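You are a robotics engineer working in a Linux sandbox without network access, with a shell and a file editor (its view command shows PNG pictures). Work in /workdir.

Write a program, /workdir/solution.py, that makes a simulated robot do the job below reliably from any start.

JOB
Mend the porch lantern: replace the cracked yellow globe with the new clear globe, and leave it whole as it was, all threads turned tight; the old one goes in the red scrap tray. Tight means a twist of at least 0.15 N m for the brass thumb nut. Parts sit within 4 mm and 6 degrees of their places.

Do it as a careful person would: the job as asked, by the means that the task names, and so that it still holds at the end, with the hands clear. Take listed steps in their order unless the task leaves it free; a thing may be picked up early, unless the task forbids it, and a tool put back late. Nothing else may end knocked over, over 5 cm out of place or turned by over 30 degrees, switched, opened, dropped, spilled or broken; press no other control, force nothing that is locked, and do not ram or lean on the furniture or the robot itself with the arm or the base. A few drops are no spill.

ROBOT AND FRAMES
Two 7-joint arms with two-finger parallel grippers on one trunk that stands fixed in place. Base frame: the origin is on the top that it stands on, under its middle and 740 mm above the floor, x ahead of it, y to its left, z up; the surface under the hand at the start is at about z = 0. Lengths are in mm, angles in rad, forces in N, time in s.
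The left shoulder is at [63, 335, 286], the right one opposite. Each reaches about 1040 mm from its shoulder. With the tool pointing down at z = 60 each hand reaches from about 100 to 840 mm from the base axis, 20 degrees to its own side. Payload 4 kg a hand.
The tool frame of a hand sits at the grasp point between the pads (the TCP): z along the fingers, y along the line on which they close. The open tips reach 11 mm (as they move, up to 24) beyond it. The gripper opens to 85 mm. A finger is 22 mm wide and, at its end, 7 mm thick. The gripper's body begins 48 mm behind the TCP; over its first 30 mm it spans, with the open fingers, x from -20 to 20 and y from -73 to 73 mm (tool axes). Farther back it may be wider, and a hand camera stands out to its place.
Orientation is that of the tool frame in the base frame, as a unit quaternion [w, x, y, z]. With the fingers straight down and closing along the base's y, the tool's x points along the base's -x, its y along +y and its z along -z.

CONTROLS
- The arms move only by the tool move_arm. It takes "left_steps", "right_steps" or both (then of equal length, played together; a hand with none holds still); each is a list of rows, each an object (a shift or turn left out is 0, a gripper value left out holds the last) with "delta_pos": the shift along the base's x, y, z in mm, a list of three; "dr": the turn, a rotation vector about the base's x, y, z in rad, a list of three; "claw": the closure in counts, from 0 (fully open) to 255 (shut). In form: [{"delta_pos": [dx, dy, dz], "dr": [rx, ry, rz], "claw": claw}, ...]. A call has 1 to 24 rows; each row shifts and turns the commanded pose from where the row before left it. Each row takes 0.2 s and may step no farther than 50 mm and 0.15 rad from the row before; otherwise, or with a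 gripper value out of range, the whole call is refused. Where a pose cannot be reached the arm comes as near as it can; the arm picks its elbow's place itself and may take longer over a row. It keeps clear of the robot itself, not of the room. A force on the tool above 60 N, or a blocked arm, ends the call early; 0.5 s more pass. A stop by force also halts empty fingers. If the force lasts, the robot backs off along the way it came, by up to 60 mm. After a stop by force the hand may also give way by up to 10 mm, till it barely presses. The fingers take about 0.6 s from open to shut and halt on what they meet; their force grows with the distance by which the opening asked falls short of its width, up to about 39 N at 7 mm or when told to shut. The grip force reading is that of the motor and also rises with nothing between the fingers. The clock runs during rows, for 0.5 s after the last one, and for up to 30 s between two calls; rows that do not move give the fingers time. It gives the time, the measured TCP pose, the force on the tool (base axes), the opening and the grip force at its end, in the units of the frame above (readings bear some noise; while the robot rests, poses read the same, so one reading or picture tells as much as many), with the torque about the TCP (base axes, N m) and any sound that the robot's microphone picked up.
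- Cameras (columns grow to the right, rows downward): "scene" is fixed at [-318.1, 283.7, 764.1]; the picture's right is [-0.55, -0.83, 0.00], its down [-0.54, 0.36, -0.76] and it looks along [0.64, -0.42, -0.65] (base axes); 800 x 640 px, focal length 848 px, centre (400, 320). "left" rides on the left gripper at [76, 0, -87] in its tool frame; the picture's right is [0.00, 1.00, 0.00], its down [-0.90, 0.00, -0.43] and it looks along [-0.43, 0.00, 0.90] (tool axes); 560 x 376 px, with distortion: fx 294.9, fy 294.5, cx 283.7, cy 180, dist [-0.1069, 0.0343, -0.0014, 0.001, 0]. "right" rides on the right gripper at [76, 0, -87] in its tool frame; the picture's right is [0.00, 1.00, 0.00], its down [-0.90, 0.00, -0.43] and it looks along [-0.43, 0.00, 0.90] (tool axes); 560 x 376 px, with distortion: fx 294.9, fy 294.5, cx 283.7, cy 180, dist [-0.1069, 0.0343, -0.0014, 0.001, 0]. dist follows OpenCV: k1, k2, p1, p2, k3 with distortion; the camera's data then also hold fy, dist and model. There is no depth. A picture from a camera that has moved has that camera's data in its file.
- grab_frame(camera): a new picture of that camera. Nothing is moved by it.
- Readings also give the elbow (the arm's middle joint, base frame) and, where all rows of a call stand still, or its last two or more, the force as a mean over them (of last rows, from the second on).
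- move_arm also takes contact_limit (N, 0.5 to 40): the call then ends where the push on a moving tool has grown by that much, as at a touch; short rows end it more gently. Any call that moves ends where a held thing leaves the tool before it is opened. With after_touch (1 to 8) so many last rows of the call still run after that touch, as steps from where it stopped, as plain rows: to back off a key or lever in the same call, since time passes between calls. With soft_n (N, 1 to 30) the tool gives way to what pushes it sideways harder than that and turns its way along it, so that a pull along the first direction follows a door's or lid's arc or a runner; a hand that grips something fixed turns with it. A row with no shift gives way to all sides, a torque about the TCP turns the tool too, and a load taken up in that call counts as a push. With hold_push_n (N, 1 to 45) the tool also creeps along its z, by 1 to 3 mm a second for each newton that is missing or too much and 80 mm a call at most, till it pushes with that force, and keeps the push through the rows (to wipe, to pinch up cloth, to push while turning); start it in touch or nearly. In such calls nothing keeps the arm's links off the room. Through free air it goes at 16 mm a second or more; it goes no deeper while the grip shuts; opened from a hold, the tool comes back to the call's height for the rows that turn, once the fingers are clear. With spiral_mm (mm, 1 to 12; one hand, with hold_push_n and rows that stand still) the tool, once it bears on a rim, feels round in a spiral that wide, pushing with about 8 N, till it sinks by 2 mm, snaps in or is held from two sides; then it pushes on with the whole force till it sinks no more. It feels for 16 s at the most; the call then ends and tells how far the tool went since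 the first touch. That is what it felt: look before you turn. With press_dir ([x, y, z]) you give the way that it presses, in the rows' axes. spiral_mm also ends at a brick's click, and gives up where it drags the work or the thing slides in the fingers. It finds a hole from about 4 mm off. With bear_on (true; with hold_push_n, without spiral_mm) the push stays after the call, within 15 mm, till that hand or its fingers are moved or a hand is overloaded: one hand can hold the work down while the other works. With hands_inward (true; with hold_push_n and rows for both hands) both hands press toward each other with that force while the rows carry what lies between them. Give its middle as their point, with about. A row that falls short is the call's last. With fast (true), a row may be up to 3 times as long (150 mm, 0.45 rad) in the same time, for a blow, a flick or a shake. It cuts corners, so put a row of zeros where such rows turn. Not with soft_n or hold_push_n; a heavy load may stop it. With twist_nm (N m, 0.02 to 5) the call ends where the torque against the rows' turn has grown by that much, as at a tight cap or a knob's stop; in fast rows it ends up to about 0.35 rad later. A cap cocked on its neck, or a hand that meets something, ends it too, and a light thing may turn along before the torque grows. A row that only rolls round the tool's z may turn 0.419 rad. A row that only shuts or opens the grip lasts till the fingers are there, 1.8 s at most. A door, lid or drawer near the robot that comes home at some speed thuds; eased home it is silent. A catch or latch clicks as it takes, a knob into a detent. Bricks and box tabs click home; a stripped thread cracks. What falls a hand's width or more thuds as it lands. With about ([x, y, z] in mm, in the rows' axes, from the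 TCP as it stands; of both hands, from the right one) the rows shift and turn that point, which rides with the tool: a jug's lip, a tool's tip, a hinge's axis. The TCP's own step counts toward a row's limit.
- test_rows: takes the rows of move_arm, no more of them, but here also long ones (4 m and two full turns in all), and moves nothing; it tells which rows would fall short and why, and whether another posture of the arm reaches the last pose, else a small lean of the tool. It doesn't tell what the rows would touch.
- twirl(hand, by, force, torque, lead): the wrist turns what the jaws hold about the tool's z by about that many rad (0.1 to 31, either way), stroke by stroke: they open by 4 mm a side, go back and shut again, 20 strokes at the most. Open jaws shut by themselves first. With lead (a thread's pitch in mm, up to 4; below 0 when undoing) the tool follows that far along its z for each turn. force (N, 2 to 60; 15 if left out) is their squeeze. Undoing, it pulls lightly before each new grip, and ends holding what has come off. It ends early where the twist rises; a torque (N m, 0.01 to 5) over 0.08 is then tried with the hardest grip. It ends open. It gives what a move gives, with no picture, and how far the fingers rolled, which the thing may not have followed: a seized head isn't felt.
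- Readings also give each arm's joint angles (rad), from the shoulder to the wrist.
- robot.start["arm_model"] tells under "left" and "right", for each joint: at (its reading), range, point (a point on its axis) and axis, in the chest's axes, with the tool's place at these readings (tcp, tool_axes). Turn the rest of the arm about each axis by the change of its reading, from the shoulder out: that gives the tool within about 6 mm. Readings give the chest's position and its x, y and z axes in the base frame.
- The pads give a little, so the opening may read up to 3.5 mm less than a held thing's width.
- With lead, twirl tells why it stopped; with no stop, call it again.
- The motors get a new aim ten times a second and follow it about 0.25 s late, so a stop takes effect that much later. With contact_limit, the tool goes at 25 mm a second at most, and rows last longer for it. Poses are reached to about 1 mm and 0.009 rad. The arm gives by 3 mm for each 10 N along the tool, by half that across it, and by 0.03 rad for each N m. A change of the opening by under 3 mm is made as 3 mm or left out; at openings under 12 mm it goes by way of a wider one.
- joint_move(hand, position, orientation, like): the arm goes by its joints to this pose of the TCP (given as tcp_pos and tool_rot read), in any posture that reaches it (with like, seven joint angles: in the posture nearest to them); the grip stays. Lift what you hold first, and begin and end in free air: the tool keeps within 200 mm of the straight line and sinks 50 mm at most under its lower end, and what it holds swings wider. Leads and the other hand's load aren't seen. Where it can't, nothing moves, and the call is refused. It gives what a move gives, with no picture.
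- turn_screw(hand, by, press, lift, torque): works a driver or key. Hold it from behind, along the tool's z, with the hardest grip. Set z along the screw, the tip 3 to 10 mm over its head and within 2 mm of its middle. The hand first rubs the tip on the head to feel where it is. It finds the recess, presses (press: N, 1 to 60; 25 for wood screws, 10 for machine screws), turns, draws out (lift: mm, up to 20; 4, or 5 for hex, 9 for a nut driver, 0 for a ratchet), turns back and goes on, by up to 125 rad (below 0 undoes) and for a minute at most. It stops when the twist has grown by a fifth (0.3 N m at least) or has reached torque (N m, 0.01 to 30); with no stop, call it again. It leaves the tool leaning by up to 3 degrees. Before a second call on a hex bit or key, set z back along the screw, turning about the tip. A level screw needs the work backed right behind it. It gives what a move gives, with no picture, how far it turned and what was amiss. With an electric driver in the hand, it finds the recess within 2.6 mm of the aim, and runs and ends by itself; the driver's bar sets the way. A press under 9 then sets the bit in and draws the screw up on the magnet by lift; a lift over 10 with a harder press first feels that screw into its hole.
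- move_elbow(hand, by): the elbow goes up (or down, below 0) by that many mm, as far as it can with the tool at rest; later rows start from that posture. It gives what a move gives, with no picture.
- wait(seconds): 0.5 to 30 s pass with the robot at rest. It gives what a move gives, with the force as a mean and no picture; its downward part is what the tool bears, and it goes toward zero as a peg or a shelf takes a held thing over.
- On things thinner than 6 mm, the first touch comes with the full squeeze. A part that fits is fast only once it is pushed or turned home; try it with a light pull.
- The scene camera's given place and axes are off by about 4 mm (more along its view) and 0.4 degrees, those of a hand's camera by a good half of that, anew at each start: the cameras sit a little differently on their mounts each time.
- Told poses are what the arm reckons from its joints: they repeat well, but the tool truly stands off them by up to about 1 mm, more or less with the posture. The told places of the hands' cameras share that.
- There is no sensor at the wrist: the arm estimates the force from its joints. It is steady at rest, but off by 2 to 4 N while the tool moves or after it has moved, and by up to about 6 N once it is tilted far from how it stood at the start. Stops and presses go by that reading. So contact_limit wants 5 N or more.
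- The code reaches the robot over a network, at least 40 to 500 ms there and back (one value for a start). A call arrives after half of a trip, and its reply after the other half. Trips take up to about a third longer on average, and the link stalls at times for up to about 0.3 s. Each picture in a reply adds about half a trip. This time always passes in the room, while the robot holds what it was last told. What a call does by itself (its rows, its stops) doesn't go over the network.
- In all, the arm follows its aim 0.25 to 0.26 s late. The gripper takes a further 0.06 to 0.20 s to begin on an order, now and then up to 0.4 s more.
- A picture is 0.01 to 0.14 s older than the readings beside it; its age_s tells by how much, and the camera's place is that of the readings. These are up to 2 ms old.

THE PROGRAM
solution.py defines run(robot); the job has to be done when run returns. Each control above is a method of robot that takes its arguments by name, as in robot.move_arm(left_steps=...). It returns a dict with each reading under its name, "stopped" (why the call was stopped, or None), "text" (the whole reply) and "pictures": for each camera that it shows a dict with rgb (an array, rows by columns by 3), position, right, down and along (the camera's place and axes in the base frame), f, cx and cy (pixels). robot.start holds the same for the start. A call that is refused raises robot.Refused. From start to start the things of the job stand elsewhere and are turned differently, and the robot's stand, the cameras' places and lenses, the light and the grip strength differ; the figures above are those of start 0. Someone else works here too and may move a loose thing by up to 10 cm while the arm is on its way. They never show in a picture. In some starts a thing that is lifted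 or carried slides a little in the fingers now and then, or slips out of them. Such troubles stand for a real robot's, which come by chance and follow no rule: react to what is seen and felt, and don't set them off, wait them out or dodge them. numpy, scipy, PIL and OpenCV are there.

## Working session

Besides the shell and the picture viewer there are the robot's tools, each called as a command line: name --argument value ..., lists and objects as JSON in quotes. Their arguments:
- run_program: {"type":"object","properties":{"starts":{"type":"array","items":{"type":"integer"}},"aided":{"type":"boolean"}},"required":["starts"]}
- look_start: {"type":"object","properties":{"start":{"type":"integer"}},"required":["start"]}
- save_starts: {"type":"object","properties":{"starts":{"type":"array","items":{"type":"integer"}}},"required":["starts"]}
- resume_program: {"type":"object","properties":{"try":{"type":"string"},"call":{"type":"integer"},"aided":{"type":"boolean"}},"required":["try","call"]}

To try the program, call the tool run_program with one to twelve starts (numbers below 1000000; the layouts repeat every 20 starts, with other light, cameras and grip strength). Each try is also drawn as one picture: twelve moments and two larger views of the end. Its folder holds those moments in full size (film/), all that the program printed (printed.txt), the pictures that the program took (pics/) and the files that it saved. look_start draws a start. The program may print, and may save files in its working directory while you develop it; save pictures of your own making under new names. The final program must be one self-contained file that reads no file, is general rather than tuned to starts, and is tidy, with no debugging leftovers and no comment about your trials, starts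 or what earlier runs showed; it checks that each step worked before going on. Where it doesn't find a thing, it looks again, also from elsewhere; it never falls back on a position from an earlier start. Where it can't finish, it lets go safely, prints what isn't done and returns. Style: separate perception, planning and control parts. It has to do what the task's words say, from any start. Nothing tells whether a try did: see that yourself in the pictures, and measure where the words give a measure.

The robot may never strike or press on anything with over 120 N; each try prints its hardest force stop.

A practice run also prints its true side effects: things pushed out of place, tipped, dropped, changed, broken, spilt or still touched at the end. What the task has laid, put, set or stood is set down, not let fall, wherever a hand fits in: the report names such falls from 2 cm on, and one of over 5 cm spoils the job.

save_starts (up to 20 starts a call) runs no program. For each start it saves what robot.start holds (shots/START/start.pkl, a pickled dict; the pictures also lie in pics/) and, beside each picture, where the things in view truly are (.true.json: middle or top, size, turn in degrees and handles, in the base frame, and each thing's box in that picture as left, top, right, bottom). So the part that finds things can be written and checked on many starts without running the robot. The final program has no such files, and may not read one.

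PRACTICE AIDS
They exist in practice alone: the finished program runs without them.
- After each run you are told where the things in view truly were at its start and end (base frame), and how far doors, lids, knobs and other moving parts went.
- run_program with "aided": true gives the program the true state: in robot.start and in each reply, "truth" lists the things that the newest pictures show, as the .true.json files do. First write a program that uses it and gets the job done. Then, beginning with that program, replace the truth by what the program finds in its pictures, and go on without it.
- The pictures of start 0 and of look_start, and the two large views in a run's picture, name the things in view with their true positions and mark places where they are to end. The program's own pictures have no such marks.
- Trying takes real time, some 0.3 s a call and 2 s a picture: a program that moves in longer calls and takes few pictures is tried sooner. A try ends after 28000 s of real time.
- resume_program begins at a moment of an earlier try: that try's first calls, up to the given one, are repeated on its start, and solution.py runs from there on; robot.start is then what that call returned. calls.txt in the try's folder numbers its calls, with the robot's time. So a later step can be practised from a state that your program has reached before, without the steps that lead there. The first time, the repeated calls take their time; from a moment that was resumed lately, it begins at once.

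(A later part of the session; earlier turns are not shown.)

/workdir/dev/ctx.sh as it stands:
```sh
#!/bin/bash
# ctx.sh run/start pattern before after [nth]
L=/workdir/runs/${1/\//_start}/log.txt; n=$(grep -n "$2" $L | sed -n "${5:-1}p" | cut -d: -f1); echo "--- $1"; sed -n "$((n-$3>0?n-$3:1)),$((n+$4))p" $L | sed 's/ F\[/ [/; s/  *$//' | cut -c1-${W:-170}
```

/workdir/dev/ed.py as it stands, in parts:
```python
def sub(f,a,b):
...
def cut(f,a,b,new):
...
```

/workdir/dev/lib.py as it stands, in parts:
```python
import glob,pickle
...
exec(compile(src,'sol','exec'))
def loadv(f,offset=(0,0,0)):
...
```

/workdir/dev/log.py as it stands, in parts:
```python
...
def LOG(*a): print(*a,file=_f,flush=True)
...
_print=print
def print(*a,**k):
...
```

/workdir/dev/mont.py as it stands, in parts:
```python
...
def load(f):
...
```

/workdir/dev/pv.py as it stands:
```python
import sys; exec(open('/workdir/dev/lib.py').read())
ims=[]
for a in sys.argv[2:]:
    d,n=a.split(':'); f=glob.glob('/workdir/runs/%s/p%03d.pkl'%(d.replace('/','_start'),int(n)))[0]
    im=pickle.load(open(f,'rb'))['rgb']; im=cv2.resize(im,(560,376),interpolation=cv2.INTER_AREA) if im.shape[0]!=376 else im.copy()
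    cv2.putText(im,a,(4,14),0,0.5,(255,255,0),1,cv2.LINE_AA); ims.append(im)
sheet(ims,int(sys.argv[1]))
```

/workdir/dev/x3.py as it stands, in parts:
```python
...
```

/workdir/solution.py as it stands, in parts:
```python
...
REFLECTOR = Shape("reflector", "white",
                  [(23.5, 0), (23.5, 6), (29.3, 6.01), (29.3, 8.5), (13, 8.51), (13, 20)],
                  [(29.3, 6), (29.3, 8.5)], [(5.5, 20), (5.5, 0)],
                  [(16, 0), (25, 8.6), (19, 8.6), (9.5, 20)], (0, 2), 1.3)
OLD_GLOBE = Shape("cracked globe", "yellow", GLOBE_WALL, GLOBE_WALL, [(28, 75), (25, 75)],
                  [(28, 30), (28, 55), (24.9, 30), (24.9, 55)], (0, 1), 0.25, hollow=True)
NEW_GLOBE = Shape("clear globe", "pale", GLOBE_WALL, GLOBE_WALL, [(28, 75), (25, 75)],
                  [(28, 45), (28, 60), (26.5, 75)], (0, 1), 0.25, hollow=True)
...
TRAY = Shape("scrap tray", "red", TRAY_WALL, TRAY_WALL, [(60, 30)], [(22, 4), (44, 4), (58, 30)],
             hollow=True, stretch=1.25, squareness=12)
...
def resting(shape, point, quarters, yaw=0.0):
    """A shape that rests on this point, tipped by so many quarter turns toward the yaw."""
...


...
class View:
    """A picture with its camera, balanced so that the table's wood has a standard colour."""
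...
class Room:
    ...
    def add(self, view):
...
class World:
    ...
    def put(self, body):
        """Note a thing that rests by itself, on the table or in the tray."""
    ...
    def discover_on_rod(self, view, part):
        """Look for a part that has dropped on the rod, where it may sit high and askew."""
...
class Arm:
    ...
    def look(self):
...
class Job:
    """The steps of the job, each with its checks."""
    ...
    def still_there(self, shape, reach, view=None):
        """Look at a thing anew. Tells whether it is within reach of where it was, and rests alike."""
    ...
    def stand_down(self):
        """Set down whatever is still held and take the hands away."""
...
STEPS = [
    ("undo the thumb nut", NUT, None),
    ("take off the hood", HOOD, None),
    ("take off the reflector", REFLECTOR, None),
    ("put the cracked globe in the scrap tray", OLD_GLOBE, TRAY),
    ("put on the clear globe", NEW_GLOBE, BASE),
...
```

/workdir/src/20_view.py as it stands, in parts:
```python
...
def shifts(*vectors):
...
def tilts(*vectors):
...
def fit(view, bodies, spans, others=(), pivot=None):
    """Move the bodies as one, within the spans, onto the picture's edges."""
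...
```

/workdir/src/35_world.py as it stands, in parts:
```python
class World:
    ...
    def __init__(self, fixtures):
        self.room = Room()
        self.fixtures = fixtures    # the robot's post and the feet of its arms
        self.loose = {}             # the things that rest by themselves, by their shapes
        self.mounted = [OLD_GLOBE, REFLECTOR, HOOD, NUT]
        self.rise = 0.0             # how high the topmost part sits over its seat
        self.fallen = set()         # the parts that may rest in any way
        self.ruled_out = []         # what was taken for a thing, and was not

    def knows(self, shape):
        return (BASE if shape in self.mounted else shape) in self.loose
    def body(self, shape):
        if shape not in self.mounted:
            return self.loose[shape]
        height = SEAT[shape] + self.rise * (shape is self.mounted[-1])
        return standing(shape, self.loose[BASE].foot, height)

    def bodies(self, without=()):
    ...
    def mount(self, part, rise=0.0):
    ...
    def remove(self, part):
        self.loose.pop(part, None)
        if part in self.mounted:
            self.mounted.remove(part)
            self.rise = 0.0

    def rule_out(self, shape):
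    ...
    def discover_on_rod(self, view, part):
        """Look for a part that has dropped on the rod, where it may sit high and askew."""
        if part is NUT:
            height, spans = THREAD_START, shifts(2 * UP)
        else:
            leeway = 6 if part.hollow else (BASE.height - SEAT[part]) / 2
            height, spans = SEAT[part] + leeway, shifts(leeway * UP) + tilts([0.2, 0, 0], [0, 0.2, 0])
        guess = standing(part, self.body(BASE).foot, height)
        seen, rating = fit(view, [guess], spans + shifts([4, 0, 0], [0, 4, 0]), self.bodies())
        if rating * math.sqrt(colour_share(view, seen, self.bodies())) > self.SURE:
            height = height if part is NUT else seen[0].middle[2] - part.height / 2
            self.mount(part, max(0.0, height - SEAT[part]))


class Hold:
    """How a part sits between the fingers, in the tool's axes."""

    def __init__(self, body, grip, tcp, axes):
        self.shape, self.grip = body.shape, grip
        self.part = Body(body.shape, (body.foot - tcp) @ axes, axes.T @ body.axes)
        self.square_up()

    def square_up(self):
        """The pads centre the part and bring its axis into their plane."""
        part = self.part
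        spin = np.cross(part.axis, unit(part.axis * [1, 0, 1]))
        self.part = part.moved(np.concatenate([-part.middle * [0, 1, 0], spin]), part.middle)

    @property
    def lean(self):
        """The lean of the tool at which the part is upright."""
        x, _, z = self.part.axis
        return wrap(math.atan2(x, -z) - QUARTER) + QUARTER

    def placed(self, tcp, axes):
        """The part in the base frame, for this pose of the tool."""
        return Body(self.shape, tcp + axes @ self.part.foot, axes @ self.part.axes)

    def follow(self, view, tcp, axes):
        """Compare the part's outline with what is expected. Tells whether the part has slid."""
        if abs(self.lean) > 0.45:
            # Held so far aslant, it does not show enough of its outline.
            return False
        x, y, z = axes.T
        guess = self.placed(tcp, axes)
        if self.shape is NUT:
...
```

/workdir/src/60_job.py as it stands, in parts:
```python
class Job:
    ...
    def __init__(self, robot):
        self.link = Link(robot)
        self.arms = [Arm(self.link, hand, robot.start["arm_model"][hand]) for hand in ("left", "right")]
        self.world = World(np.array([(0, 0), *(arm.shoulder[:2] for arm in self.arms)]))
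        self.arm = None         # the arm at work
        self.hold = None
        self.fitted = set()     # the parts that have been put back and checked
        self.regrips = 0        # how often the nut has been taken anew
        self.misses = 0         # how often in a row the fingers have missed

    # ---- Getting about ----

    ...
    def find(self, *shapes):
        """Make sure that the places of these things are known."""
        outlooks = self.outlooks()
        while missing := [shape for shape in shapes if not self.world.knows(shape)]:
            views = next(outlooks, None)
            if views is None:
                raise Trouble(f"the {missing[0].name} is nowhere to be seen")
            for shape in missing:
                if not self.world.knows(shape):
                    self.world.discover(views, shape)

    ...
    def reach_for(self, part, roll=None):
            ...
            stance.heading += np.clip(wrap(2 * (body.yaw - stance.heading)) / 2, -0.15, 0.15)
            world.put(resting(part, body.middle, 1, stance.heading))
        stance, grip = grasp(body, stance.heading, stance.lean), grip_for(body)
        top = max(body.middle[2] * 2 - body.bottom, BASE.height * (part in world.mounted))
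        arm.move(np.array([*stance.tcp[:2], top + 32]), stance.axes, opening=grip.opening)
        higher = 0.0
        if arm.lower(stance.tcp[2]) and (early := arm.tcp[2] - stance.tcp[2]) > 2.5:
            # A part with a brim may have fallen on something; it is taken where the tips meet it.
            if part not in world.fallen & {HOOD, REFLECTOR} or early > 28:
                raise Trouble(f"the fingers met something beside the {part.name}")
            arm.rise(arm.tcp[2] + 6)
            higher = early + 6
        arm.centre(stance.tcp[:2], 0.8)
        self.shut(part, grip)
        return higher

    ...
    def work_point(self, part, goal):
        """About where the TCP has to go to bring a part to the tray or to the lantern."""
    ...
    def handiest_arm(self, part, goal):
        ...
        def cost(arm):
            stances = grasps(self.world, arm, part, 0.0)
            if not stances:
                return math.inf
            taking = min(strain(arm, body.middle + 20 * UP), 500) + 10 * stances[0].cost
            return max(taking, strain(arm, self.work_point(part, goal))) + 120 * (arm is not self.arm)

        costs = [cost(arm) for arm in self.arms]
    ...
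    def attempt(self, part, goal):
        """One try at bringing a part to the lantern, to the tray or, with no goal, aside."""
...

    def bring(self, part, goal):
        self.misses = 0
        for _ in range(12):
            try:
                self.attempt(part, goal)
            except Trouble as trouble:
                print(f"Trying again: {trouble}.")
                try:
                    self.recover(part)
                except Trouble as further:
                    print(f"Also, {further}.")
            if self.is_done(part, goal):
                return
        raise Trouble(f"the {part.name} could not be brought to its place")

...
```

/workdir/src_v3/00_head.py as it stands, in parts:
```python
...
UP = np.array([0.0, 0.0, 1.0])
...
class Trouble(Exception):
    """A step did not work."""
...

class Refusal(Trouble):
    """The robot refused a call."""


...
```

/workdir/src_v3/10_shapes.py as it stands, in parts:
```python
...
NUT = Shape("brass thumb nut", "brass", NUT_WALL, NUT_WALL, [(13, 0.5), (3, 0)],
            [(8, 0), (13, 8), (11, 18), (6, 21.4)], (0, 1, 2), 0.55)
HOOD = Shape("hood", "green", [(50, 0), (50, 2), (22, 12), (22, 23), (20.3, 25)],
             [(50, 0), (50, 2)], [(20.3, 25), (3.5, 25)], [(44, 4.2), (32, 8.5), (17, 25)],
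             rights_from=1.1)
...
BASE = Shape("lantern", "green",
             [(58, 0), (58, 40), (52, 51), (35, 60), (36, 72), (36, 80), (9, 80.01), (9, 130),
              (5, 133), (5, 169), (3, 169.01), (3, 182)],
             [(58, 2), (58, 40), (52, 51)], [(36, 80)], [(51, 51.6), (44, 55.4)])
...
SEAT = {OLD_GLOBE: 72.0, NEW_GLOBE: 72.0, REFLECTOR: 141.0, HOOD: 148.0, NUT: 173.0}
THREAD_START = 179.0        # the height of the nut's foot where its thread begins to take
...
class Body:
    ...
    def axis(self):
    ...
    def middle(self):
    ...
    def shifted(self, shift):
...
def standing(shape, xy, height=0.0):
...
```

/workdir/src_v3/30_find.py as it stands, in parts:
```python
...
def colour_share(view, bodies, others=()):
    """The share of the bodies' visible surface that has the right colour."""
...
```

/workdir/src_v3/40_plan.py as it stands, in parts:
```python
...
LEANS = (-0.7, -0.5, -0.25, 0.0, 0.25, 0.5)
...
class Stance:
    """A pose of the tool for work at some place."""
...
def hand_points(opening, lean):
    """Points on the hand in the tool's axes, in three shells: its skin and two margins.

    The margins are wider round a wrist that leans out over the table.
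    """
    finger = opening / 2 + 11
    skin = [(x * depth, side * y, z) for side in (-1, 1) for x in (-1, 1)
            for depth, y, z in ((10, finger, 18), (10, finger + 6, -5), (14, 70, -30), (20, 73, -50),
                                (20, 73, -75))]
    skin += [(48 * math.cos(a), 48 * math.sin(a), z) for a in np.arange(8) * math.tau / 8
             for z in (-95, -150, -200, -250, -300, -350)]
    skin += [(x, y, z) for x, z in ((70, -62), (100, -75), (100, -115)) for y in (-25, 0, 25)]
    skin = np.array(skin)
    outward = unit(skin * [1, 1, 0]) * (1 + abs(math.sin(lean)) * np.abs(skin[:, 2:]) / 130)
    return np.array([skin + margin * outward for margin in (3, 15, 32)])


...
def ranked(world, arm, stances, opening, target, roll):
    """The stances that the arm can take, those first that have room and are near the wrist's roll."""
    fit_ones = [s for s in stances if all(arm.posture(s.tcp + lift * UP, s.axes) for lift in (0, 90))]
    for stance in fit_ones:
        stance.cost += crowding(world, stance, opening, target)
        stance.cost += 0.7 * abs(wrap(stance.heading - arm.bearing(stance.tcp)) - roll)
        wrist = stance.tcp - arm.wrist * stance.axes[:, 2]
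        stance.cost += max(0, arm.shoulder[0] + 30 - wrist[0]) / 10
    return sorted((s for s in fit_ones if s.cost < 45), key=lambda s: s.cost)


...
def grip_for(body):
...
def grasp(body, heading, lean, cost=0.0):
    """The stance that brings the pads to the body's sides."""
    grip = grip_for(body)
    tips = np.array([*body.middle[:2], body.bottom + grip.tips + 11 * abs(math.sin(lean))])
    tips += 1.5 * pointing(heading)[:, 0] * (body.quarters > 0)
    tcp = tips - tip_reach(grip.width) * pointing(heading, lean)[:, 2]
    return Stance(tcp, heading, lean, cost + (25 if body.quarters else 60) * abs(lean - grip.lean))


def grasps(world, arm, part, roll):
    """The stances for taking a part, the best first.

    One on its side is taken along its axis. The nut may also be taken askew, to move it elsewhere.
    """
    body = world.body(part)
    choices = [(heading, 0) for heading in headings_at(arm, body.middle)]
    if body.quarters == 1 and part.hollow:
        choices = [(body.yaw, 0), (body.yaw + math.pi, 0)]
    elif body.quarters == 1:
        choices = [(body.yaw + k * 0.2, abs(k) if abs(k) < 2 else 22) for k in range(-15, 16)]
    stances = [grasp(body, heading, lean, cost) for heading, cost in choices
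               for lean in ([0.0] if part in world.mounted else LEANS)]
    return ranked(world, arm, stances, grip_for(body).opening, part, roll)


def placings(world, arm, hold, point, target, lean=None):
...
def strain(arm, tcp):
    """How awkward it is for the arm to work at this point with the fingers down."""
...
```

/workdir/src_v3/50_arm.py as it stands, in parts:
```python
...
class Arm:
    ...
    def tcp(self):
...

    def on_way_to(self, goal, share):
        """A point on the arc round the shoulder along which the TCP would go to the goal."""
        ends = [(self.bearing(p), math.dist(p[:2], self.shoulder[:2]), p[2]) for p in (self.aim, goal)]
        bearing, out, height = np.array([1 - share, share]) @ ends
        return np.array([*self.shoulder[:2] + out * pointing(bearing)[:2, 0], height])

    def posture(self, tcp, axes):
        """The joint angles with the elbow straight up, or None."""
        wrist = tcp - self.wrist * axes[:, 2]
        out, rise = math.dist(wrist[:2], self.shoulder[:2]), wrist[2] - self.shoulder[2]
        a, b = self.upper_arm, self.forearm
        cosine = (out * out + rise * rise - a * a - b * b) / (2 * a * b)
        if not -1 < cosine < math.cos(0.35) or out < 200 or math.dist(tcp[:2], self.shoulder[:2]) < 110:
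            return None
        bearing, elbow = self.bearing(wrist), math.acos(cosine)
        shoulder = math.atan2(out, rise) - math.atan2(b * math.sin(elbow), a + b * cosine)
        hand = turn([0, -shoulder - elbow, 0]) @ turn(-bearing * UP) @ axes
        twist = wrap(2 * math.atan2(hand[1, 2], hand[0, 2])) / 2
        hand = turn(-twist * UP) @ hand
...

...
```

View /workdir/viz/a.png

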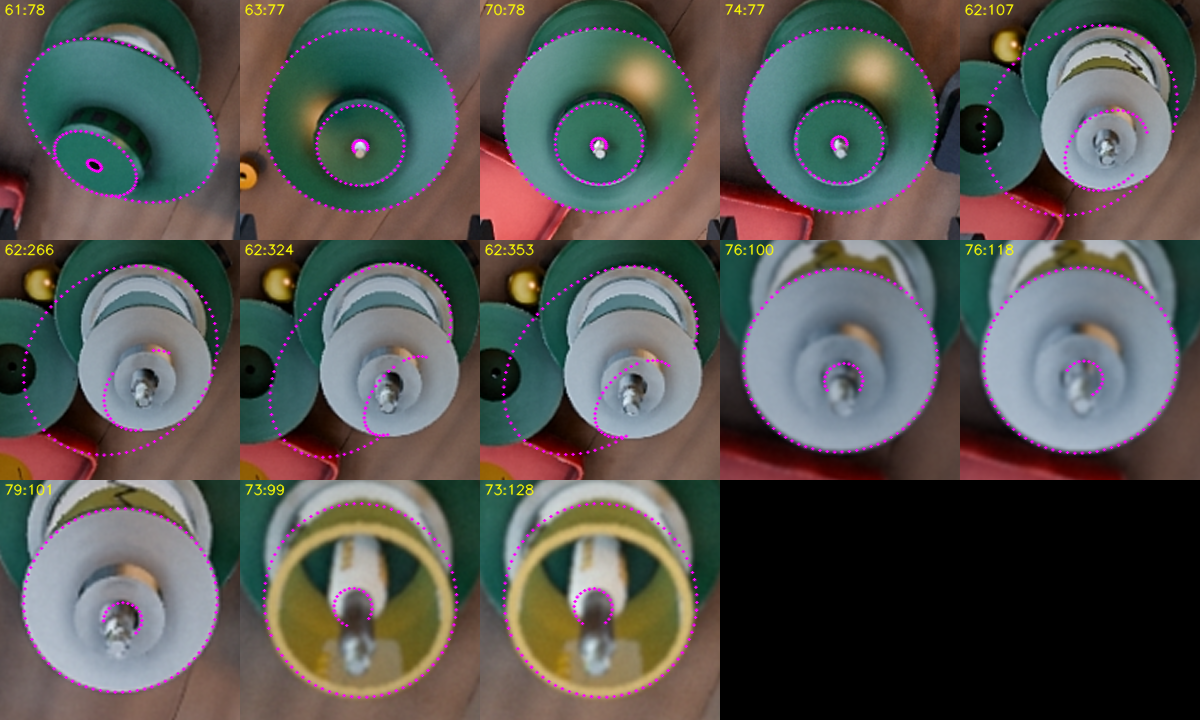

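```bash
cd /workdir && cat > /tmp/e3.py <<'EOF'
exec(open('/workdir/dev/ed.py').read())
sub('00_head.py','''class Refusal(Trouble):''','''class Missing(Trouble):
    """A thing is not seen from anywhere."""


class Refusal(Trouble):''')
sub('10_shapes.py','''    @property
    def yaw(self):
        """The way in which its axis points when it lies on its side."""
''','''    @property
    def askew(self):
        """By how much it is tilted, if it is about upright but not quite."""
        tilt = math.acos(min(self.axis[2], 1))
        return tilt if tilt > 0.17 and not self.quarters else 0.0

    @property
    def yaw(self):
        """The way in which its axis points when it is tilted or lies on its side."""
''')
sub('35_world.py','''        self.fallen = set() ''','''        self.perch = None           # the topmost part from the lantern's foot, if it hangs askew
        self.fallen = set() ''')
sub('35_world.py','''        height = SEAT[shape] + self.rise * (shape is self.mounted[-1])
''','''        if self.perch and shape is self.perch.shape:
            return self.perch.shifted(self.loose[BASE].foot)
        height = SEAT[shape] + self.rise * (shape is self.mounted[-1])
''')
sub('35_world.py','''            self.mounted.remove(part)
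            self.rise = 0.0
''','''            self.mounted.remove(part)
            self.rise, self.perch = 0.0, None
''')
cut('35_world.py','        if part is NUT:\n            height, spans','\n\nclass Hold','''        foot = self.body(BASE).foot
        if part is NUT:
            height, spans = THREAD_START, shifts([4, 0, 0], [0, 4, 0], 2 * UP)
        else:
            leeway, tilt = (6, 0.2) if part.hollow else ((BASE.height - SEAT[part]) / 2, 0.5)
            height = SEAT[part] + leeway
            spans = shifts([18 * tilt, 0, 0], [0, 18 * tilt, 0], leeway * UP)
            spans += tilts([tilt, 0, 0], [0, tilt, 0])
        (seen,), rating = fit(view, [standing(part, foot, height)], spans, self.bodies())
        if rating * math.sqrt(colour_share(view, [seen], self.bodies())) > self.SURE:
            height = height if part is NUT else seen.middle[2] - part.height / 2
            self.mount(part, max(0.0, height - SEAT[part]))
            self.perch = seen.shifted(-foot) if seen.askew and part is HOOD else None
''')
sub('40_plan.py','''    grip = grip_for(body)
    tips = np.array''','''    grip = grip_for(body)
    if body.askew:
        return Stance(body.foot + grip.height * body.axis, heading, lean, cost)
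    tips = np.array''')
sub('40_plan.py','''    One on its side is taken along its axis. The nut may also be taken askew, to move it elsewhere.
''','''    One that is not upright is taken along its axis; the nut also across, to move it elsewhere.
''')
sub('40_plan.py','''               for lean in ([0.0] if part in world.mounted else LEANS)]
''','''               for lean in ([0.0] if part in world.mounted else LEANS)]
    if body.askew:
        stances = [grasp(body, body.yaw, -body.askew), grasp(body, body.yaw + math.pi, body.askew)]
''')
sub('40_plan.py','''        stance.cost += max(0, arm.shoulder[0] + 30 - wrist[0]) / 10
''','''        stance.cost += max(0, arm.shoulder[0] + 30 - wrist[0]) / 10
        stance.cost += max(0, 160 - arm.from_other_arm(wrist)) / 2
''')
sub('50_arm.py','''    def on_way_to(''','''    def from_other_arm(self, point):
        return math.dist(point[:2], self.shoulder[:2] * [1, -1])

    def on_way_to(''')
sub('50_arm.py','''        if not -1 < cosine < math.cos(0.35) or out < 200 or math.dist(tcp[:2], self.shoulder[:2]) < 110:
            return None
''','''        cramped = out < 200 or math.dist(tcp[:2], self.shoulder[:2]) < 110
        if cramped or self.from_other_arm(wrist) < 125 or not -1 < cosine < math.cos(0.35):
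            return None
''')
sub('60_job.py','''        self.misses = 0         # how often in a row the fingers have missed
''','''        self.misses = 0         # how often in a row the fingers have missed
        self.shunned = None     # an arm that did not get to the part at hand
''')
sub('60_job.py','''raise Trouble(f"the {missing[0].name} is nowhere''','''raise Missing(f"the {missing[0].name} is nowhere''')
sub('60_job.py','''            return max(taking, strain(arm, self.work_point(part, goal))) + 120 * (arm is not self.arm)
''','''            bringing = strain(arm, self.work_point(part, goal))
            return max(taking, bringing) + 120 * (arm is not self.arm) + 1000 * (arm is self.shunned)
''')
cut('60_job.py','    def bring(','                try:\n                    self.recover','''    def bring(self, part, goal):
        self.misses, self.shunned, patience = 0, None, 12
        while patience > 0:
            patience -= 1
            try:
                self.attempt(part, goal)
            except Trouble as trouble:
                print(f"Trying again: {trouble}.")
                if isinstance(trouble, Missing):
                    patience -= 3
                if isinstance(trouble, OutOfReach) and not self.hold:
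                    self.misses, self.shunned = self.misses + 1, self.arm
''')
EOF
python3 /tmp/e3.py && python3 dev/chk.py | grep -v "unused local"; grep -n "rule_out\|misses" src/60_job.py; sed -n 1,12p runs/013_start77/calls.txt; grep -n "^ *18[5-9]\b" runs/013_start77/calls.txt
```

```text
1666 lines
19:        self.misses = 0         # how often in a row the fingers have missed
167:        self.misses = 0 if self.arm.holds(grip) else self.misses + 1
168:        if self.misses:
422:            self.world.rule_out(self.world.group(part)[0])
459:        if self.misses > 1:
460:            self.misses = 0
461:            world.rule_out(part)
471:        self.misses, self.shunned, patience = 0, None, 12
481:                    self.misses, self.shunned = self.misses + 1, self.arm
1 10.1 s joint_move
2 20.1 s joint_move
3 20.3 s grab_frame
4 20.6 s grab_frame
5 21.0 s grab_frame
6 38.1 s joint_move
7 38.4 s grab_frame
8 39.0 s test_rows
9 40.3 s move_arm
10 40.5 s grab_frame
11 41.1 s grab_frame
12 51.5 s joint_move
185:185 435.9 s test_rows
186:186 437.6 s move_arm
187:187 437.8 s grab_frame
188:188 439.0 s test_rows
189:189 440.7 s move_arm
```

```bash
cd /workdir && cat src/*.py dev/log.py dev/x3.py > solution.py && python3 -c "import ast;ast.parse(open('solution.py').read())"
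```

```text
(no output)
```

run_program --starts '[61,63,77,79]' --aided true

```text
start 61: the program ran to its end; ended at 891 s after 372 calls; force stops 0; side effects: none; picture: runs/014_start61/film.png
truly, at the start (base frame, mm): lantern base middle [189.0, -52.0, 91.0], turned -74.0 degrees; clear globe middle [312.0, 24.0, 38.0], turned 178.0 degrees; lantern hood middle [188.0, -49.0, 161.0], turned -74.0 degrees; brass thumb nut middle [188.0, -49.0, 184.0], turned -74.0 degrees; cracked yellow globe middle [188.0, -49.0, 110.0], turned -74.0 degrees; scrap top [290.0, 155.0, 4.0], turned -90.0 degrees; lantern leaflet middle [564.0, 45.0, 133.0], turned -96.0 degrees; red scrap tray middle [290.0, 155.0, 15.0], turned -90.0 degrees
truly, at the end (base frame, mm): lantern base middle [189.0, -54.0, 91.0], turned -73.0 degrees; clear globe middle [188.0, -51.0, 110.0], turned 158.0 degrees; lantern hood middle [189.0, -51.0, 160.0], turned -54.0 degrees; brass thumb nut middle [188.0, -51.0, 184.0], turned 72.0 degrees; cracked yellow globe middle [290.0, 155.0, 42.0], turned 46.0 degrees
Trying again: forced drop.
Trying again: forced drop.
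Trying again: forced drop.
The lantern is mended.

start 63: the program ran to its end; ended at 1045 s after 447 calls; force stops 0; side effects: none; picture: runs/014_start63/film.png
truly, at the start (base frame, mm): lantern base middle [261.0, -42.0, 91.0], turned 94.0 degrees; clear globe middle [128.0, 125.0, 38.0], turned 21.0 degrees; lantern hood middle [261.0, -45.0, 161.0], turned 94.0 degrees; brass thumb nut middle [261.0, -45.0, 184.0], turned 94.0 degrees; scrap top [68.0, -140.0, 4.0], turned 97.0 degrees
truly, at the end (base frame, mm): lantern base middle [261.0, -44.0, 91.0], turned 95.0 degrees; clear globe middle [261.0, -47.0, 110.0], turned 150.0 degrees; lantern hood middle [262.0, -47.0, 160.0], turned 123.0 degrees; brass thumb nut middle [261.0, -47.0, 184.0], turned 149.0 degrees; cracked yellow globe middle [68.0, -140.0, 42.0], turned 97.0 degrees; scrap top [68.0, -140.0, 4.0], turned 97.0 degrees
Trying again: forced drop.
Trying again: forced drop.
Trying again: forced drop.
Trying again: the right hand was stopped (stopped in row 3 (right hand): the held thing left the tool; the commanded pose is now the measured one).
Trying again: forced drop.
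Trying again: forced drop.
The lantern is mended.

start 77: the program ran to its end; ended at 763 s after 314 calls; force stops 0; side effects: none; picture: runs/014_start77/film.png
truly, at the start (base frame, mm): lantern base middle [234.0, 26.0, 91.0], turned -101.0 degrees; clear globe middle [88.0, -193.0, 38.0], turned -59.0 degrees; lantern hood middle [235.0, 29.0, 161.0], turned -101.0 degrees; brass thumb nut middle [235.0, 29.0, 184.0], turned -101.0 degrees; cracked yellow globe middle [235.0, 29.0, 110.0], turned -101.0 degrees; scrap top [240.0, 205.0, 4.0], turned -90.0 degrees; lantern leaflet middle [422.0, 177.0, 133.0], turned -89.0 degrees; red scrap tray middle [240.0, 205.0, 15.0], turned -90.0 degrees
truly, at the end (base frame, mm): lantern base middle [233.0, 27.0, 91.0], turned -101.0 degrees; clear globe middle [234.0, 30.0, 110.0], turned 169.0 degrees; lantern hood middle [234.0, 29.0, 160.0], turned 147.0 degrees; brass thumb nut middle [233.0, 30.0, 184.0], turned 133.0 degrees; cracked yellow globe middle [240.0, 202.0, 42.0], turned 49.0 degrees; scrap top [240.0, 205.0, 4.0], turned -90.0 degrees
Trying again: forced drop.
Trying again: forced drop.
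The lantern is mended.

start 79: the program ran to its end; ended at 870 s after 438 calls; force stops 0; side effects: none; picture: runs/014_start79/film.png
truly, at the start (base frame, mm): lantern base middle [154.0, -14.0, 91.0], turned -100.0 degrees; clear globe middle [323.0, -86.0, 38.0], turned 60.0 degrees; lantern hood middle [155.0, -11.0, 161.0], turned -100.0 degrees; brass thumb nut middle [155.0, -11.0, 184.0], turned -100.0 degrees; scrap top [290.0, 155.0, 4.0], turned -90.0 degrees; red scrap tray middle [290.0, 155.0, 15.0], turned -90.0 degrees; lantern leaflet middle [500.0, -129.0, 133.0], turned -88.0 degrees
truly, at the end (base frame, mm): lantern base middle [154.0, -15.0, 91.0], turned -100.0 degrees; clear globe middle [154.0, -12.0, 110.0], turned -54.0 degrees; lantern hood middle [154.0, -12.0, 161.0], turned 39.0 degrees; brass thumb nut middle [368.0, 95.0, 11.0], turned 16.0 degrees; cracked yellow globe middle [290.0, 154.0, 42.0], turned 1.0 degrees; scrap top [289.0, 155.0, 4.0], turned -90.0 degrees
Trying again: forced drop.
Trying again: forced drop.
Trying again: forced drop.
Trying again: forced drop.
Trying again: the fingers met something beside the brass thumb nut.
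Trying again: the fingers met something beside the brass thumb nut.
Trying again: the fingers met something beside the brass thumb nut.
Trying again: the fingers met something beside the brass thumb nut.
Trying again: the fingers met something beside the brass thumb nut.
Trying again: the fingers met something beside the brass thumb nut.
Trying again: the fingers met something beside the brass thumb nut.
Trying again: the fingers met something beside the brass thumb nut.
Trying again: the fingers met something beside the brass thumb nut.
Trying again: the fingers met something beside the brass thumb nut.
Trying again: the fingers met something beside the brass thumb nut.
Trying again: the fingers met something beside the brass thumb nut.
Stopped: the brass thumb nut could not be brought to its place. Not done: screw the thumb nut tight.
```

```bash
cd /workdir; W=190 dev/ctx.sh 014/79 "met something beside" 42 22; grep -n "DROP" runs/014_start79/log.txt; grep -n "ONROD" runs/014_start61/log.txt;  grep -n -A1 "see clear globe\|search clear" runs/014_start77/log.txt | head -30 | cut -c1-150
```

```text
--- 014/79
#268 608s lm [214.3,-191.1,34.6] h-1.28 [-1,0,-0] T0.22 o64.4/0 q-0.0,-0.0 e561 co=6.0
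#269 609s lm [214.3,-192.1,34.6] h-1.28 [-1,0,-1] T0.17 o64.4/0 q-0.0,-0.0 e561
#270 610s lm [214.3,-192.1,34.6] h-1.28 [-0,-0,-0] T0.09 o42.8/32 q-0.0,-0.0 e561
  HOLD [-0.1,0.0,34.6] lean -0.00
#271 612s lm [214.0,-191.6,65.3] h-1.28 [0,0,-2] T-0.05 o42.8/32 q-0.0,-0.0 e576
#273 614s lm [214.2,-192.1,354.9] h-1.28 [0,-1,-2] T0.09 o42.8/32 q-0.0,-0.0 e637
#274 620s lj [154.0,-12.1,354.5] h0.45 [1,-1,-1] T0.25 o42.8/31 q0.0,-1.7 e704
  STANCE [153.7,-12.2,182.6] h0.45 l-0.00 c4.9
#276 622s lm [117.5,-29.9,234.4] h0.45 [1,-1,-2] T-0.02 o42.8/31 q-0.0,-1.9 e697
#277 Pl hood[118,-30,212]/38/0
  FOLLOW False [-0.1,0.0,34.6] tilt -0 [0.75, 0.71]
  see lantern [153.8,-11.9,0.0] 0.55
  search lantern [('[33.0,31.0]', 0, 0.08), ('[24.0,-118.0]', 0, 0.0)]
#278 624s lm [154.0,-12.0,228.9] h0.45 [0,-0,-1] T0.16 o42.8/32 q0.0,-1.7 e697
#279 626s lm [154.0,-12.4,200.5] h0.45 [-2,0,-0] T0.31 o42.8/31 q0.0,-1.7 e695 co=6.0
#280 626s lm [154.0,-12.3,200.7] h0.45 [-2,0,-0] T0.30 o42.8/32 q0.0,-1.7 e695
#281 628s lm [153.9,-12.0,182.1] h0.45 [-0,-0,0] T0.10 o42.8/31 q-0.0,-1.7 e692 co=6.0 r3 TOUCH
#282 629s lm [153.9,-12.0,182.0] h0.45 [-0,-0,0] T0.09 o63.9/0 q-0.0,-1.7 e692
#283 631s lm [153.7,-11.4,194.6] h0.45 [1,-0,-1] T-0.12 o63.9/0 q-0.0,-1.7 e694
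#284 632s lm [153.8,-11.9,251.1] h0.45 [-0,-1,0] T-0.09 o63.9/0 q-0.0,-1.7 e700
#285 Pl hood[154,-12,161]/39/0
  see lantern [153.9,-12.1,0.0] 0.68
  see hood [153.9,-12.1,148.0] 0.68
== DONE hood lantern real 2369
#287 636s lm [153.4,-11.2,354.3] h0.45 [-0,-0,-1] T0.05 o63.9/0 q-0.0,-1.7 e705
#288 639s lj [368.3,93.1,354.9] h1.84 [0,-0,0] T0.10 o63.9/0 q0.0,-2.5 e700
#289 Pl
  see brass thumb nut [367.2,93.9,-0.5] 0.89
  STANCE [367.2,93.9,27.5] h1.84 l0.00 c12.6
#291 645s lm [366.7,93.7,92.1] h1.84 [-1,-1,-1] T0.21 o46.0/0 q0.0,-2.5 e655
#292 Pl
  see brass thumb nut [367.2,94.7,11.0] 0.82 Q2 y0.00
#294 652s lm [366.1,93.9,354.8] h1.84 [0,-0,-2] T0.03 o46.0/0 q0.0,-2.5 e700
#295 Pl
  see brass thumb nut [366.5,94.2,11.0] 0.89 Q2 y0.00
#296 658s lj [364.4,101.7,354.8] h1.85 t14 [1,0,0] T-0.05 o46.0/0 q0.0,-2.3 e706
  STANCE [364.5,101.2,28.0] h1.84 l-0.25 c10.6
#298 660s lm [364.6,102.0,92.5] h1.85 t14 [0,1,-0] T0.03 o46.0/0 q-0.1,-2.0 e667
#299 Pl
  see brass thumb nut [366.6,94.8,11.0] 0.75 Q2 y0.00
#300 662s lm [364.4,101.7,53.9] h1.85 t14 [-0,1,-1] T0.27 o46.0/0 q-0.2,-1.9 e646
#301 663s lm [365.2,102.3,48.8] h1.85 t14 [0,1,1] T0.26 o46.0/0 q-0.2,-1.9 e643 co=6.0 r2 TOUCH
!! Trying again: the fingers met something beside the brass thumb nut.
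#302 664s lm [365.1,102.1,48.9] h1.85 t14 [-0,1,1] T0.22 o46.0/0 q-0.2,-1.9 e643
#303 665s lm [364.3,101.7,89.4] h1.85 t14 [-1,1,0] T-0.03 o46.0/0 q-0.1,-1.9 e666
#305 667s lm [364.5,102.3,355.2] h1.84 t14 [1,-2,0] T0.15 o46.0/0 q0.0,-2.3 e705
#306 670s lj [366.6,94.8,354.8] h1.85 [-0,1,-1] T0.17 o46.0/0 q-0.0,-2.5 e700
#307 Pl
  see brass thumb nut [367.1,93.7,11.0] 0.89 Q2 y0.00
#308 676s lj [365.3,100.7,354.9] h1.85 t14 [1,-0,-1] T-0.15 o46.0/0 q0.0,-2.3 e705
  STANCE [365.1,100.7,28.0] h1.84 l-0.25 c10.6
#310 678s lm [365.0,100.6,92.5] h1.84 t14 [-1,0,-1] T0.13 o46.0/0 q-0.1,-2.0 e667
#311 Pl
  see brass thumb nut [366.8,94.6,11.0] 0.77 Q2 y0.00
#312 679s lm [365.1,101.5,54.1] h1.85 t14 [0,0,0] T0.30 o46.0/0 q-0.2,-1.9 e647
#313 681s lm [365.1,101.6,49.1] h1.85 t14 [1,-1,0] T0.38 o46.0/0 q-0.2,-1.9 e643 co=6.0 r2 TOUCH
!! Trying again: the fingers met something beside the brass thumb nut.
#314 682s lm [365.0,101.6,49.2] h1.85 t14 [1,-1,-0] T0.39 o46.0/0 q-0.2,-1.9 e643
#315 683s lm [364.4,101.5,89.6] h1.84 t14 [0,0,-1] T0.07 o46.0/0 q-0.1,-2.0 e667
#317 685s lm [364.7,101.6,355.0] h1.84 t14 [0,-1,-1] T-0.01 o46.0/0 q0.0,-2.3 e705
#318 688s lj [366.5,94.3,354.4] h1.84 [0,-0,0] T0.16 o46.0/0 q-0.0,-2.5 e699
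#319 Pl
  see brass thumb nut [367.0,93.7,11.0] 0.89 Q2 y0.00
#320 693s lj [365.5,100.4,354.6] h1.85 t14 [1,-1,-1] T0.05 o46.0/0 q0.0,-2.3 e706
  STANCE [365.0,100.7,28.0] h1.84 l-0.25 c10.6
56:DROP brass thumb nut from [154.1,-11.1,227.5] side
113:DROP reflector from [153.5,-12.0,270.0] up
161:DROP cracked globe from [153.0,-12.5,269.7] side
218:DROP clear globe from [322.3,-85.9,127.0] side
91:  ONROD hood True 3.7 0.67
166:  ONROD cracked globe True 0.0 0.83
8:  search clear globe [('[92.0,-188.0]', 0, 0.74), ('[74.0,-329.0]', 0, 0.49), ('[81.0,335.0]', 0, 0.45)]
9-#6 40s rj [240.0,34.0,354.9] h1.55 F[-0,0,-0] T0.01 o85.3/0 q-0.1,0.4 e696  
--
217:  see clear globe [87.0,-192.5,0.0] 0.81 
218-#184 439s lj [86.9,-192.5,354.7] h1.23 F[2,-2,2] T0.07 o60.5/0 q0.0,-2.7 e651  
--
222:  see clear globe [87.9,-192.8,0.0] 0.79 
223-#188 442s lm [87.7,-192.8,106.7] h1.23 F[1,-1,1] T0.01 o76.4/0 q0.0,-2.7 e606  
--
243:  see clear globe [234.4,29.4,72.0] 0.78 
244-== DONE clear globe lantern real 1848
```

```bash
cd /workdir && sed -n 56,85p runs/014_start79/log.txt | cut -c1-150; python3 dev/pv.py 2 014/79:289 014/79:292 014/79:299 014/79:4
```

```text
DROP brass thumb nut from [154.1,-11.1,227.5] side
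#48 188s lm [207.0,9.9,226.8] h1.39 F[-0,-0,0] T-0.05 o31.5/0 q-0.3,-2.6 e697  heard: thud
!! Trying again: forced drop.
#49 190s lm [206.5,9.8,226.8] h1.39 F[-0,-1,0] T-0.06 o46.5/0 q-0.3,-2.6 e696  
#50 191s lm [206.2,9.3,266.4] h1.40 F[0,-0,-0] T0.09 o46.5/0 q-0.3,-2.6 e701  
#52 192s lm [206.3,9.6,355.0] h1.40 F[0,-0,-2] T-0.03 o46.5/0 q-0.3,-2.6 e703  
#53 200s lj [155.1,-12.0,355.6] h-1.30 F[0,-1,-1] T0.00 o46.5/0 q0.0,0.0 e704  
#54 202s lm [154.5,-11.0,264.1] h-1.30 F[-1,-0,-0] T0.19 o46.5/0 q-0.0,-0.0 e701  
#55 Pl hood[154,-12,161]/-63/0 nut[368,95,11]/16/180 old[154,-12,110]/-100/0 tray[289,155,15]/-90/0
  ONROD brass thumb nut False 0.0 0.09
#57 204s lm [154.4,-11.2,356.5] h-1.30 F[-1,0,-1] T-0.01 o46.5/0 q-0.0,-0.0 e704  
#58 209s lj [279.7,470.2,476.0] h1.25 F[1,-1,-0] T0.13 o46.5/0 q0.1,-0.7 e704  
#59 Ps 
#60 Pl 
#61 Pr 
  search brass thumb nut [('[368.0,93.0]', 0, 0.74), ('[283.0,144.0]', 0, 0.26), ('[-367.0,-113.0]', 0, 0.21)]
== DONE brass thumb nut None real 1203
#62 246s lj [154.3,-11.6,355.0] h0.45 F[0,-0,-1] T0.18 o46.5/0 q-0.0,-1.8 e704  
#63 Pl 
  see lantern [154.1,-11.8,0.0] 0.69 
  STANCE [154.1,-11.8,183.0] h0.45 l0.00 c4.9
#65 248s lm [154.5,-11.4,250.4] h0.45 F[-0,-0,-0] T0.25 o64.4/0 q-0.1,-1.8 e699  
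#66 Pl 
  see lantern [153.8,-12.0,0.0] 0.68 
#67 249s lm [153.8,-12.2,214.0] h0.45 F[-0,-1,-0] T0.18 o64.4/0 q-0.1,-1.8 e696  
#68 251s lm [153.8,-12.0,182.8] h0.45 F[1,-0,-0] T0.14 o64.4/0 q-0.1,-1.8 e691 co=6.0 
#69 253s lm [153.8,-11.9,182.9] h0.45 F[1,-0,-0] T0.14 o43.9/32 q-0.1,-1.8 e691  
  HOLD [0.0,0.0,34.9] lean -0.00
#70 255s lm [153.6,-12.4,235.0] h0.45 F[0,0,-1] T-0.10 o43.9/32 q-0.1,-1.8 e698  
#72 259s lm [153.8,-11.4,354.8] h0.45 F[1,-0,-1] T0.02 o43.9/32 q-0.1,-1.8 e703  
```

View /workdir/viz/a.png

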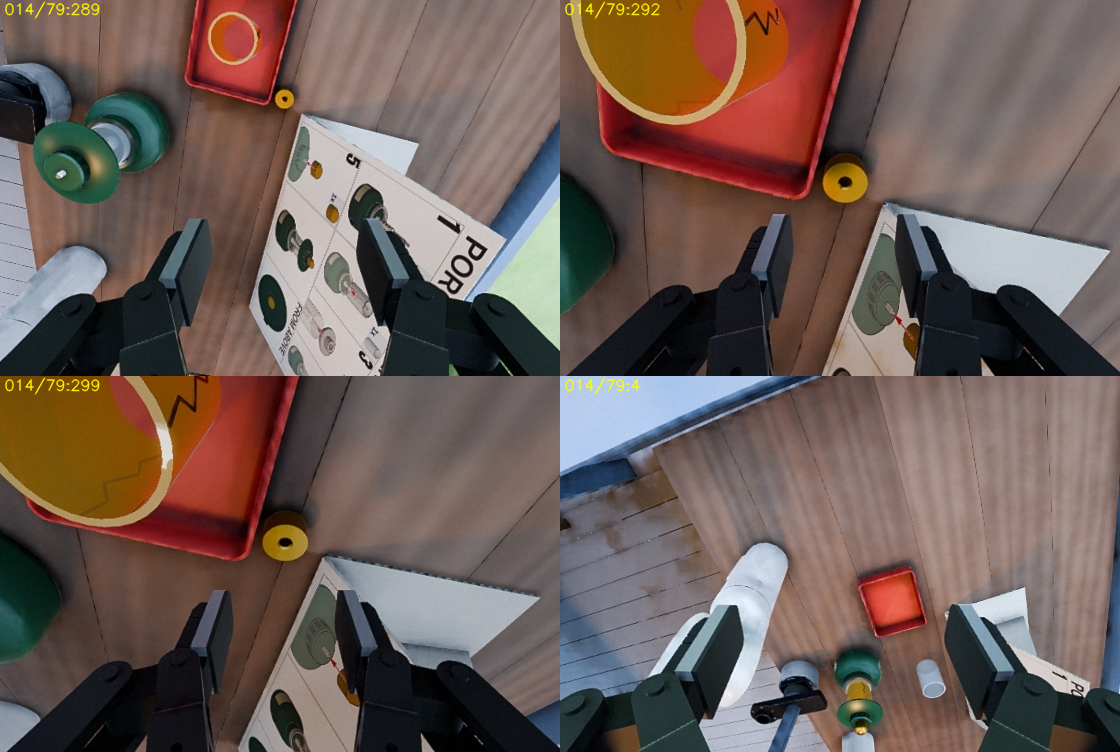

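```bash
cd /workdir && cat > /tmp/e4.py <<'EOF'
exec(open('/workdir/dev/ed.py').read())
sub('40_plan.py','''    skin += [(48 * math.cos(a)''','''    skin += [(x, side * y, 18) for side in (-1, 1)
             for x, y in ((-10, opening / 2), (0, finger - 5), (10, opening / 2))]
    skin += [(48 * math.cos(a)''')
sub('40_plan.py','''        stance.cost += max(0, 160 - arm.from_other_arm(wrist)) / 2
''','''        stance.cost += max(0, 160 - arm.from_other_arm(wrist)) / 2
        stance.cost += 20 * sum(math.dist(stance.tcp, tcp) < 25 for tcp, heading in world.bumps
                                if abs(math.sin(stance.heading - heading)) < 0.4)
''')
sub('35_world.py','''        self.ruled_out = []         # what was taken for a thing, and was not
''','''        self.ruled_out = []         # what was taken for a thing, and was not
        self.bumps = []             # the places and headings at which the fingers met something
''')
sub('60_job.py','''or early > 28:
''','''or early > 28:
                world.bumps.append((stance.tcp, stance.heading))
''')
EOF
python3 /tmp/e4.py; cat dev/xl.py | head -50; cat dev/x2.py | head -30; ls shots | head -3
```

```text
def take(j,part):
    j.find(BASE,part); j.use(j.handiest_arm(part,None))
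    if not j.arm.calibrated: j.calibrate()
    j.pick(part)
def drop(j,part,rng,height=None,speed=None):
    take(j,part); A=j.arm; g=j.hold.grip
    height=height or rng.uniform(120,285); speed=rng.choice([0,10,25]) if speed is None else speed
    A.rise(height+g.height); d=unit(np.array([300,A.shoulder[1]*0.3,A.aim[2]])+rng.normal(size=3)*[40,40,0]-A.aim)*speed
    rows=[{'delta_pos':(d if speed else 15*UP).tolist()} for _ in range(4)]; rows[1].update(A.claw(g.width+6))
    LOG('DROP',part.name,'from',_v(A.tcp),'speed',speed); A.play(rows); j.link.call('wait',seconds=2)
    j.recover(part)
def right(j,part,tries=6):
    for _ in range(tries):
        try:
            if not j.hold:
                j.find(part); LOG('  RIGHT',part.name,'Q',j.world.body(part).quarters)
                if not j.world.body(part).quarters: return True
                take(j,part)
            j.park()
        except Trouble as t:
            print('harness trouble',t)
            try: j.recover(part)
            except Trouble as t: print('also',t)
    return False
def tip(j,part,back=-0.5,forth=1.07):
    j.find(BASE,part); j.use(j.handiest_arm(part,None))
    if not j.arm.calibrated: j.calibrate()
    g=GRIPS[part]; keep=globals()['LEANS']; b=j.world.body(part)
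    if not b.quarters: GRIPS[part]=Grip(3,58.5,lean=back) if part is REFLECTOR else Grip(g.tips if part is not NEW_GLOBE else 35,g.width,g.squeeze,back)
    globals()['LEANS']=(back,)
    try: j.pick(part)
    finally: GRIPS[part]=g; globals()['LEANS']=keep
    nu=globals()['nearest_upright']; q=b.quarters
    globals()['nearest_upright']=lambda h:(forth,2 if part is REFLECTOR or q else 1)
    j.world.fallen.add(part)
    try: j.park()
    finally: globals()['nearest_upright']=nu
def guarded(f):
    def run(robot):
        j=Job(robot); rng=np.random.default_rng(int(abs(robot.start['left_tcp_pos'][0])*10))
        try: j.survey(); f(j,rng)
        except Exception: LOG(_tb.format_exc()); _print(_tb.format_exc()[-600:])
        try: j.stand_down()
        except Exception: LOG(_tb.format_exc())
    return run
FORCE={}
_poses=poses
def poses(body,fallen):
    r=_poses(body,fallen)
    if fallen and body.shape in FORCE:
        q,yaw=FORCE[body.shape]; r=[resting(body.shape,np.array([*body.middle[:2],body.bottom]),q,yaw)]
    return r
def show(j,part):
    A=j.arm; j.find(part); c=j.world.body(part).middle; LOG('SHOW',part.name,_v(c),FORCE.get(part))
    for roll in (-2.2,-0.7,0.8,2.3):
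        try:
            h=A.bearing(c)+roll; j.travel(c,h); A.look()
            s=Stance(np.array([*c[:2],100.]),h)
            if crowding(j.world,s,70,part)<6 and A.can_reach(s.tcp,s.axes): A.move(s.tcp,s.axes,opening=60); A.look()
        except Trouble as t: print('show',t)
_put=World.put
def put(self,body):
    if body.shape in FORCE and sys._getframe(1).f_code.co_name=='set_down': FORCE[body.shape]=(body.quarters,math.atan2(body.axis[1],body.axis[0]))
    _put(self,body)
World.put=put
import sys
def attempt(f,j,part,*a,**k):
    try: f(j,part,*a,**k)
    except Trouble as t:
        print('harness',f.__name__,part.name,t)
        try: j.recover(part)
        except Trouble as t: print('also',t)
@guarded
def run(j,rng):
    for _,p,g in STEPS[:3]: j.bring(p,g)
0
1
10
```

```bash
cd /workdir && grep -E "CAL|see (hood|reflector|brass|scrap|cracked)" runs/013_start77/log.txt | head -20 | cut -c1-100; echo; grep -E "CAL|see (hood|reflector|brass|scrap|cracked)|search (scrap|clear|brass)" runs/013_start61/log.txt | head -6 | cut -c1-140;  grep -E "CAL|see scrap" runs/014_start79/log.txt | cut -c1-100; python3 -c "
import pickle
s=pickle.load(open('shots/0/start.pkl','rb')); print(s.keys()); print(str(s['arm_model'])[:300])
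for n in (1,10): print(pickle.load(open('shots/%d/start.pkl'%n,'rb'))['arm_model']['left']['point'][0])"
```

```text
  CAL [234.5,28.9,0.0] [2.0,-0.9,0.9]
  see brass thumb nut [292.4,-150.1,-0.5] 0.73 
  see hood [332.3,-250.8,0.0] 0.64 
  see reflector [332.8,-391.4,0.0] 0.88 
  see scrap tray [239.5,205.8,0.0] 0.59 
  see scrap tray [239.5,201.8,0.0] 0.74 
  see cracked globe [239.2,201.4,4.0] 0.71 
  CAL [234.7,29.3,0.0] [1.6,-0.8,2.0]

  search scrap tray [('[282.0,148.0]', 0, 0.74)]
  search clear globe [('[307.0,19.0]', 0, 0.75), ('[82.0,338.0]', 0, 0.46), ('[80.0,-323.0]', 0, 0.44)]
  CAL [187.4,-49.0,0.0] [-2.7,2.3,2.4]
  see brass thumb nut [306.7,-190.6,-0.5] 0.78 
  CAL [154.3,-11.3,0.0] [0.0,-1.7,2.4]
  see scrap tray [289.0,154.7,0.0] 0.83 
  see scrap tray [290.1,154.9,0.0] 0.84 
dict_keys(['stopped', 'text', 'time_s', 'left_tcp_pos', 'left_tool_rot', 'left_force', 'left_torque', 'left_opening', 'left_finger_force', 'left_joint angles', 'left_elbow', 'right_tcp_pos', 'right_tool_rot', 'right_force', 'right_torque', 'right_opening', 'right_finger_force', 'right_joint angles', 'right_elbow', 'chest position', 'chest axes', 'pictures', 'arm_model'])
{'left': {'at': [0.49044, 0.08465, -0.10001, 1.39068, 0.00838, 1.66592, 2.55132], 'range': [[-3.05433, 3.05433], [-2.19911, 2.19911], [-3.05433, 3.05433], [0.03491, 2.53073], [-3.05433, 3.05433], [-2.04204, 2.04204], [-3.05433, 3.05433]], 'point': [[60.0, 330.0, -128.3], [62.5, 334.7, 0.0], [81.2, 3
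[60.0, 330.0, -128.3]
[60.0, 330.0, -128.3]
```

```bash
cd /workdir && python3 - <<'EOF'
import pickle
m=pickle.load(open('shots/0/start.pkl','rb'))['arm_model']
open('dev/xr.py','w').write('MODEL=%r\n'%m+'''
CASES={
 (87,-192):dict(run='013_start77',hand=0,base=(234.7,29.3),off=[[1.6,-0.8,2.0],[2.0,-0.9,0.9]],mounted=[],step=4,fallen=[NUT,OLD_GLOBE],
   loose=[(TRAY,(239.5,201.8),-1.57),(NUT,(292.4,-150.1),0),(HOOD,(332.3,-250.8),0),(REFLECTOR,(332.8,-391.4),0),(OLD_GLOBE,(239.2,201.4),0),(NEW_GLOBE,(87.2,-192.2),0)],first=lambda j:j.still_there(NEW_GLOBE,7)),
 (187,-50):dict(run='013_start61',hand=0,base=(187.4,-49.0),off=[[-2.7,2.3,2.4],None],mounted=[OLD_GLOBE,REFLECTOR],step=1,fallen=[HOOD],
   loose=[(TRAY,(282,148),-1.57),(NUT,(306.7,-190.6),0),(NEW_GLOBE,(307,19),0)],first=lambda j:j.world.discover_on_rod(j.arm.look(),HOOD),last=3),
 (154,-12):dict(run='014_start79',hand=0,base=(153.9,-12.1),off=[[0,-1.7,2.4],None],mounted=[NEW_GLOBE,REFLECTOR,HOOD],step=7,fallen=[NUT],
   loose=[(TRAY,(290.1,154.9),-1.57),(OLD_GLOBE,(290,154),0),(NUT,(368,93),0)],first=lambda j:None),
}
def run(robot):
    robot.start['arm_model']=MODEL
    c=CASES[min(CASES,key=lambda k:math.dist(k,robot.start['left_tcp_pos'][:2]))]
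    j=Job(robot); w=j.world; j.arm=j.arms[c['hand']]
    for a,o in zip(j.arms,c['off']):
        if o: a.camera_offset,a.calibrated=np.array(o),True
    for n in (3,4,5): w.room.add(View(_pk.load(open('/workdir/runs/%s/p%03d.pkl'%(c['run'],n),'rb'))))
    w.mounted=list(c['mounted']); w.put(standing(BASE,c['base'])); w.fallen=set(c['fallen'])
    for s,xy,yaw in c['loose']: w.put(resting(s,np.array([*xy,0.]),0,yaw))
    try:
        c['first'](j)
        for st in STEPS[c['step']:c.get('last',c['step']+1)]: j.bring(*st[1:])
    except Exception: LOG(_tb.format_exc()); _print(_tb.format_exc()[-600:])
    j.stand_down()
''')
EOF
cat src/*.py dev/log.py dev/xr.py > solution.py
```

```text
(no output)
```

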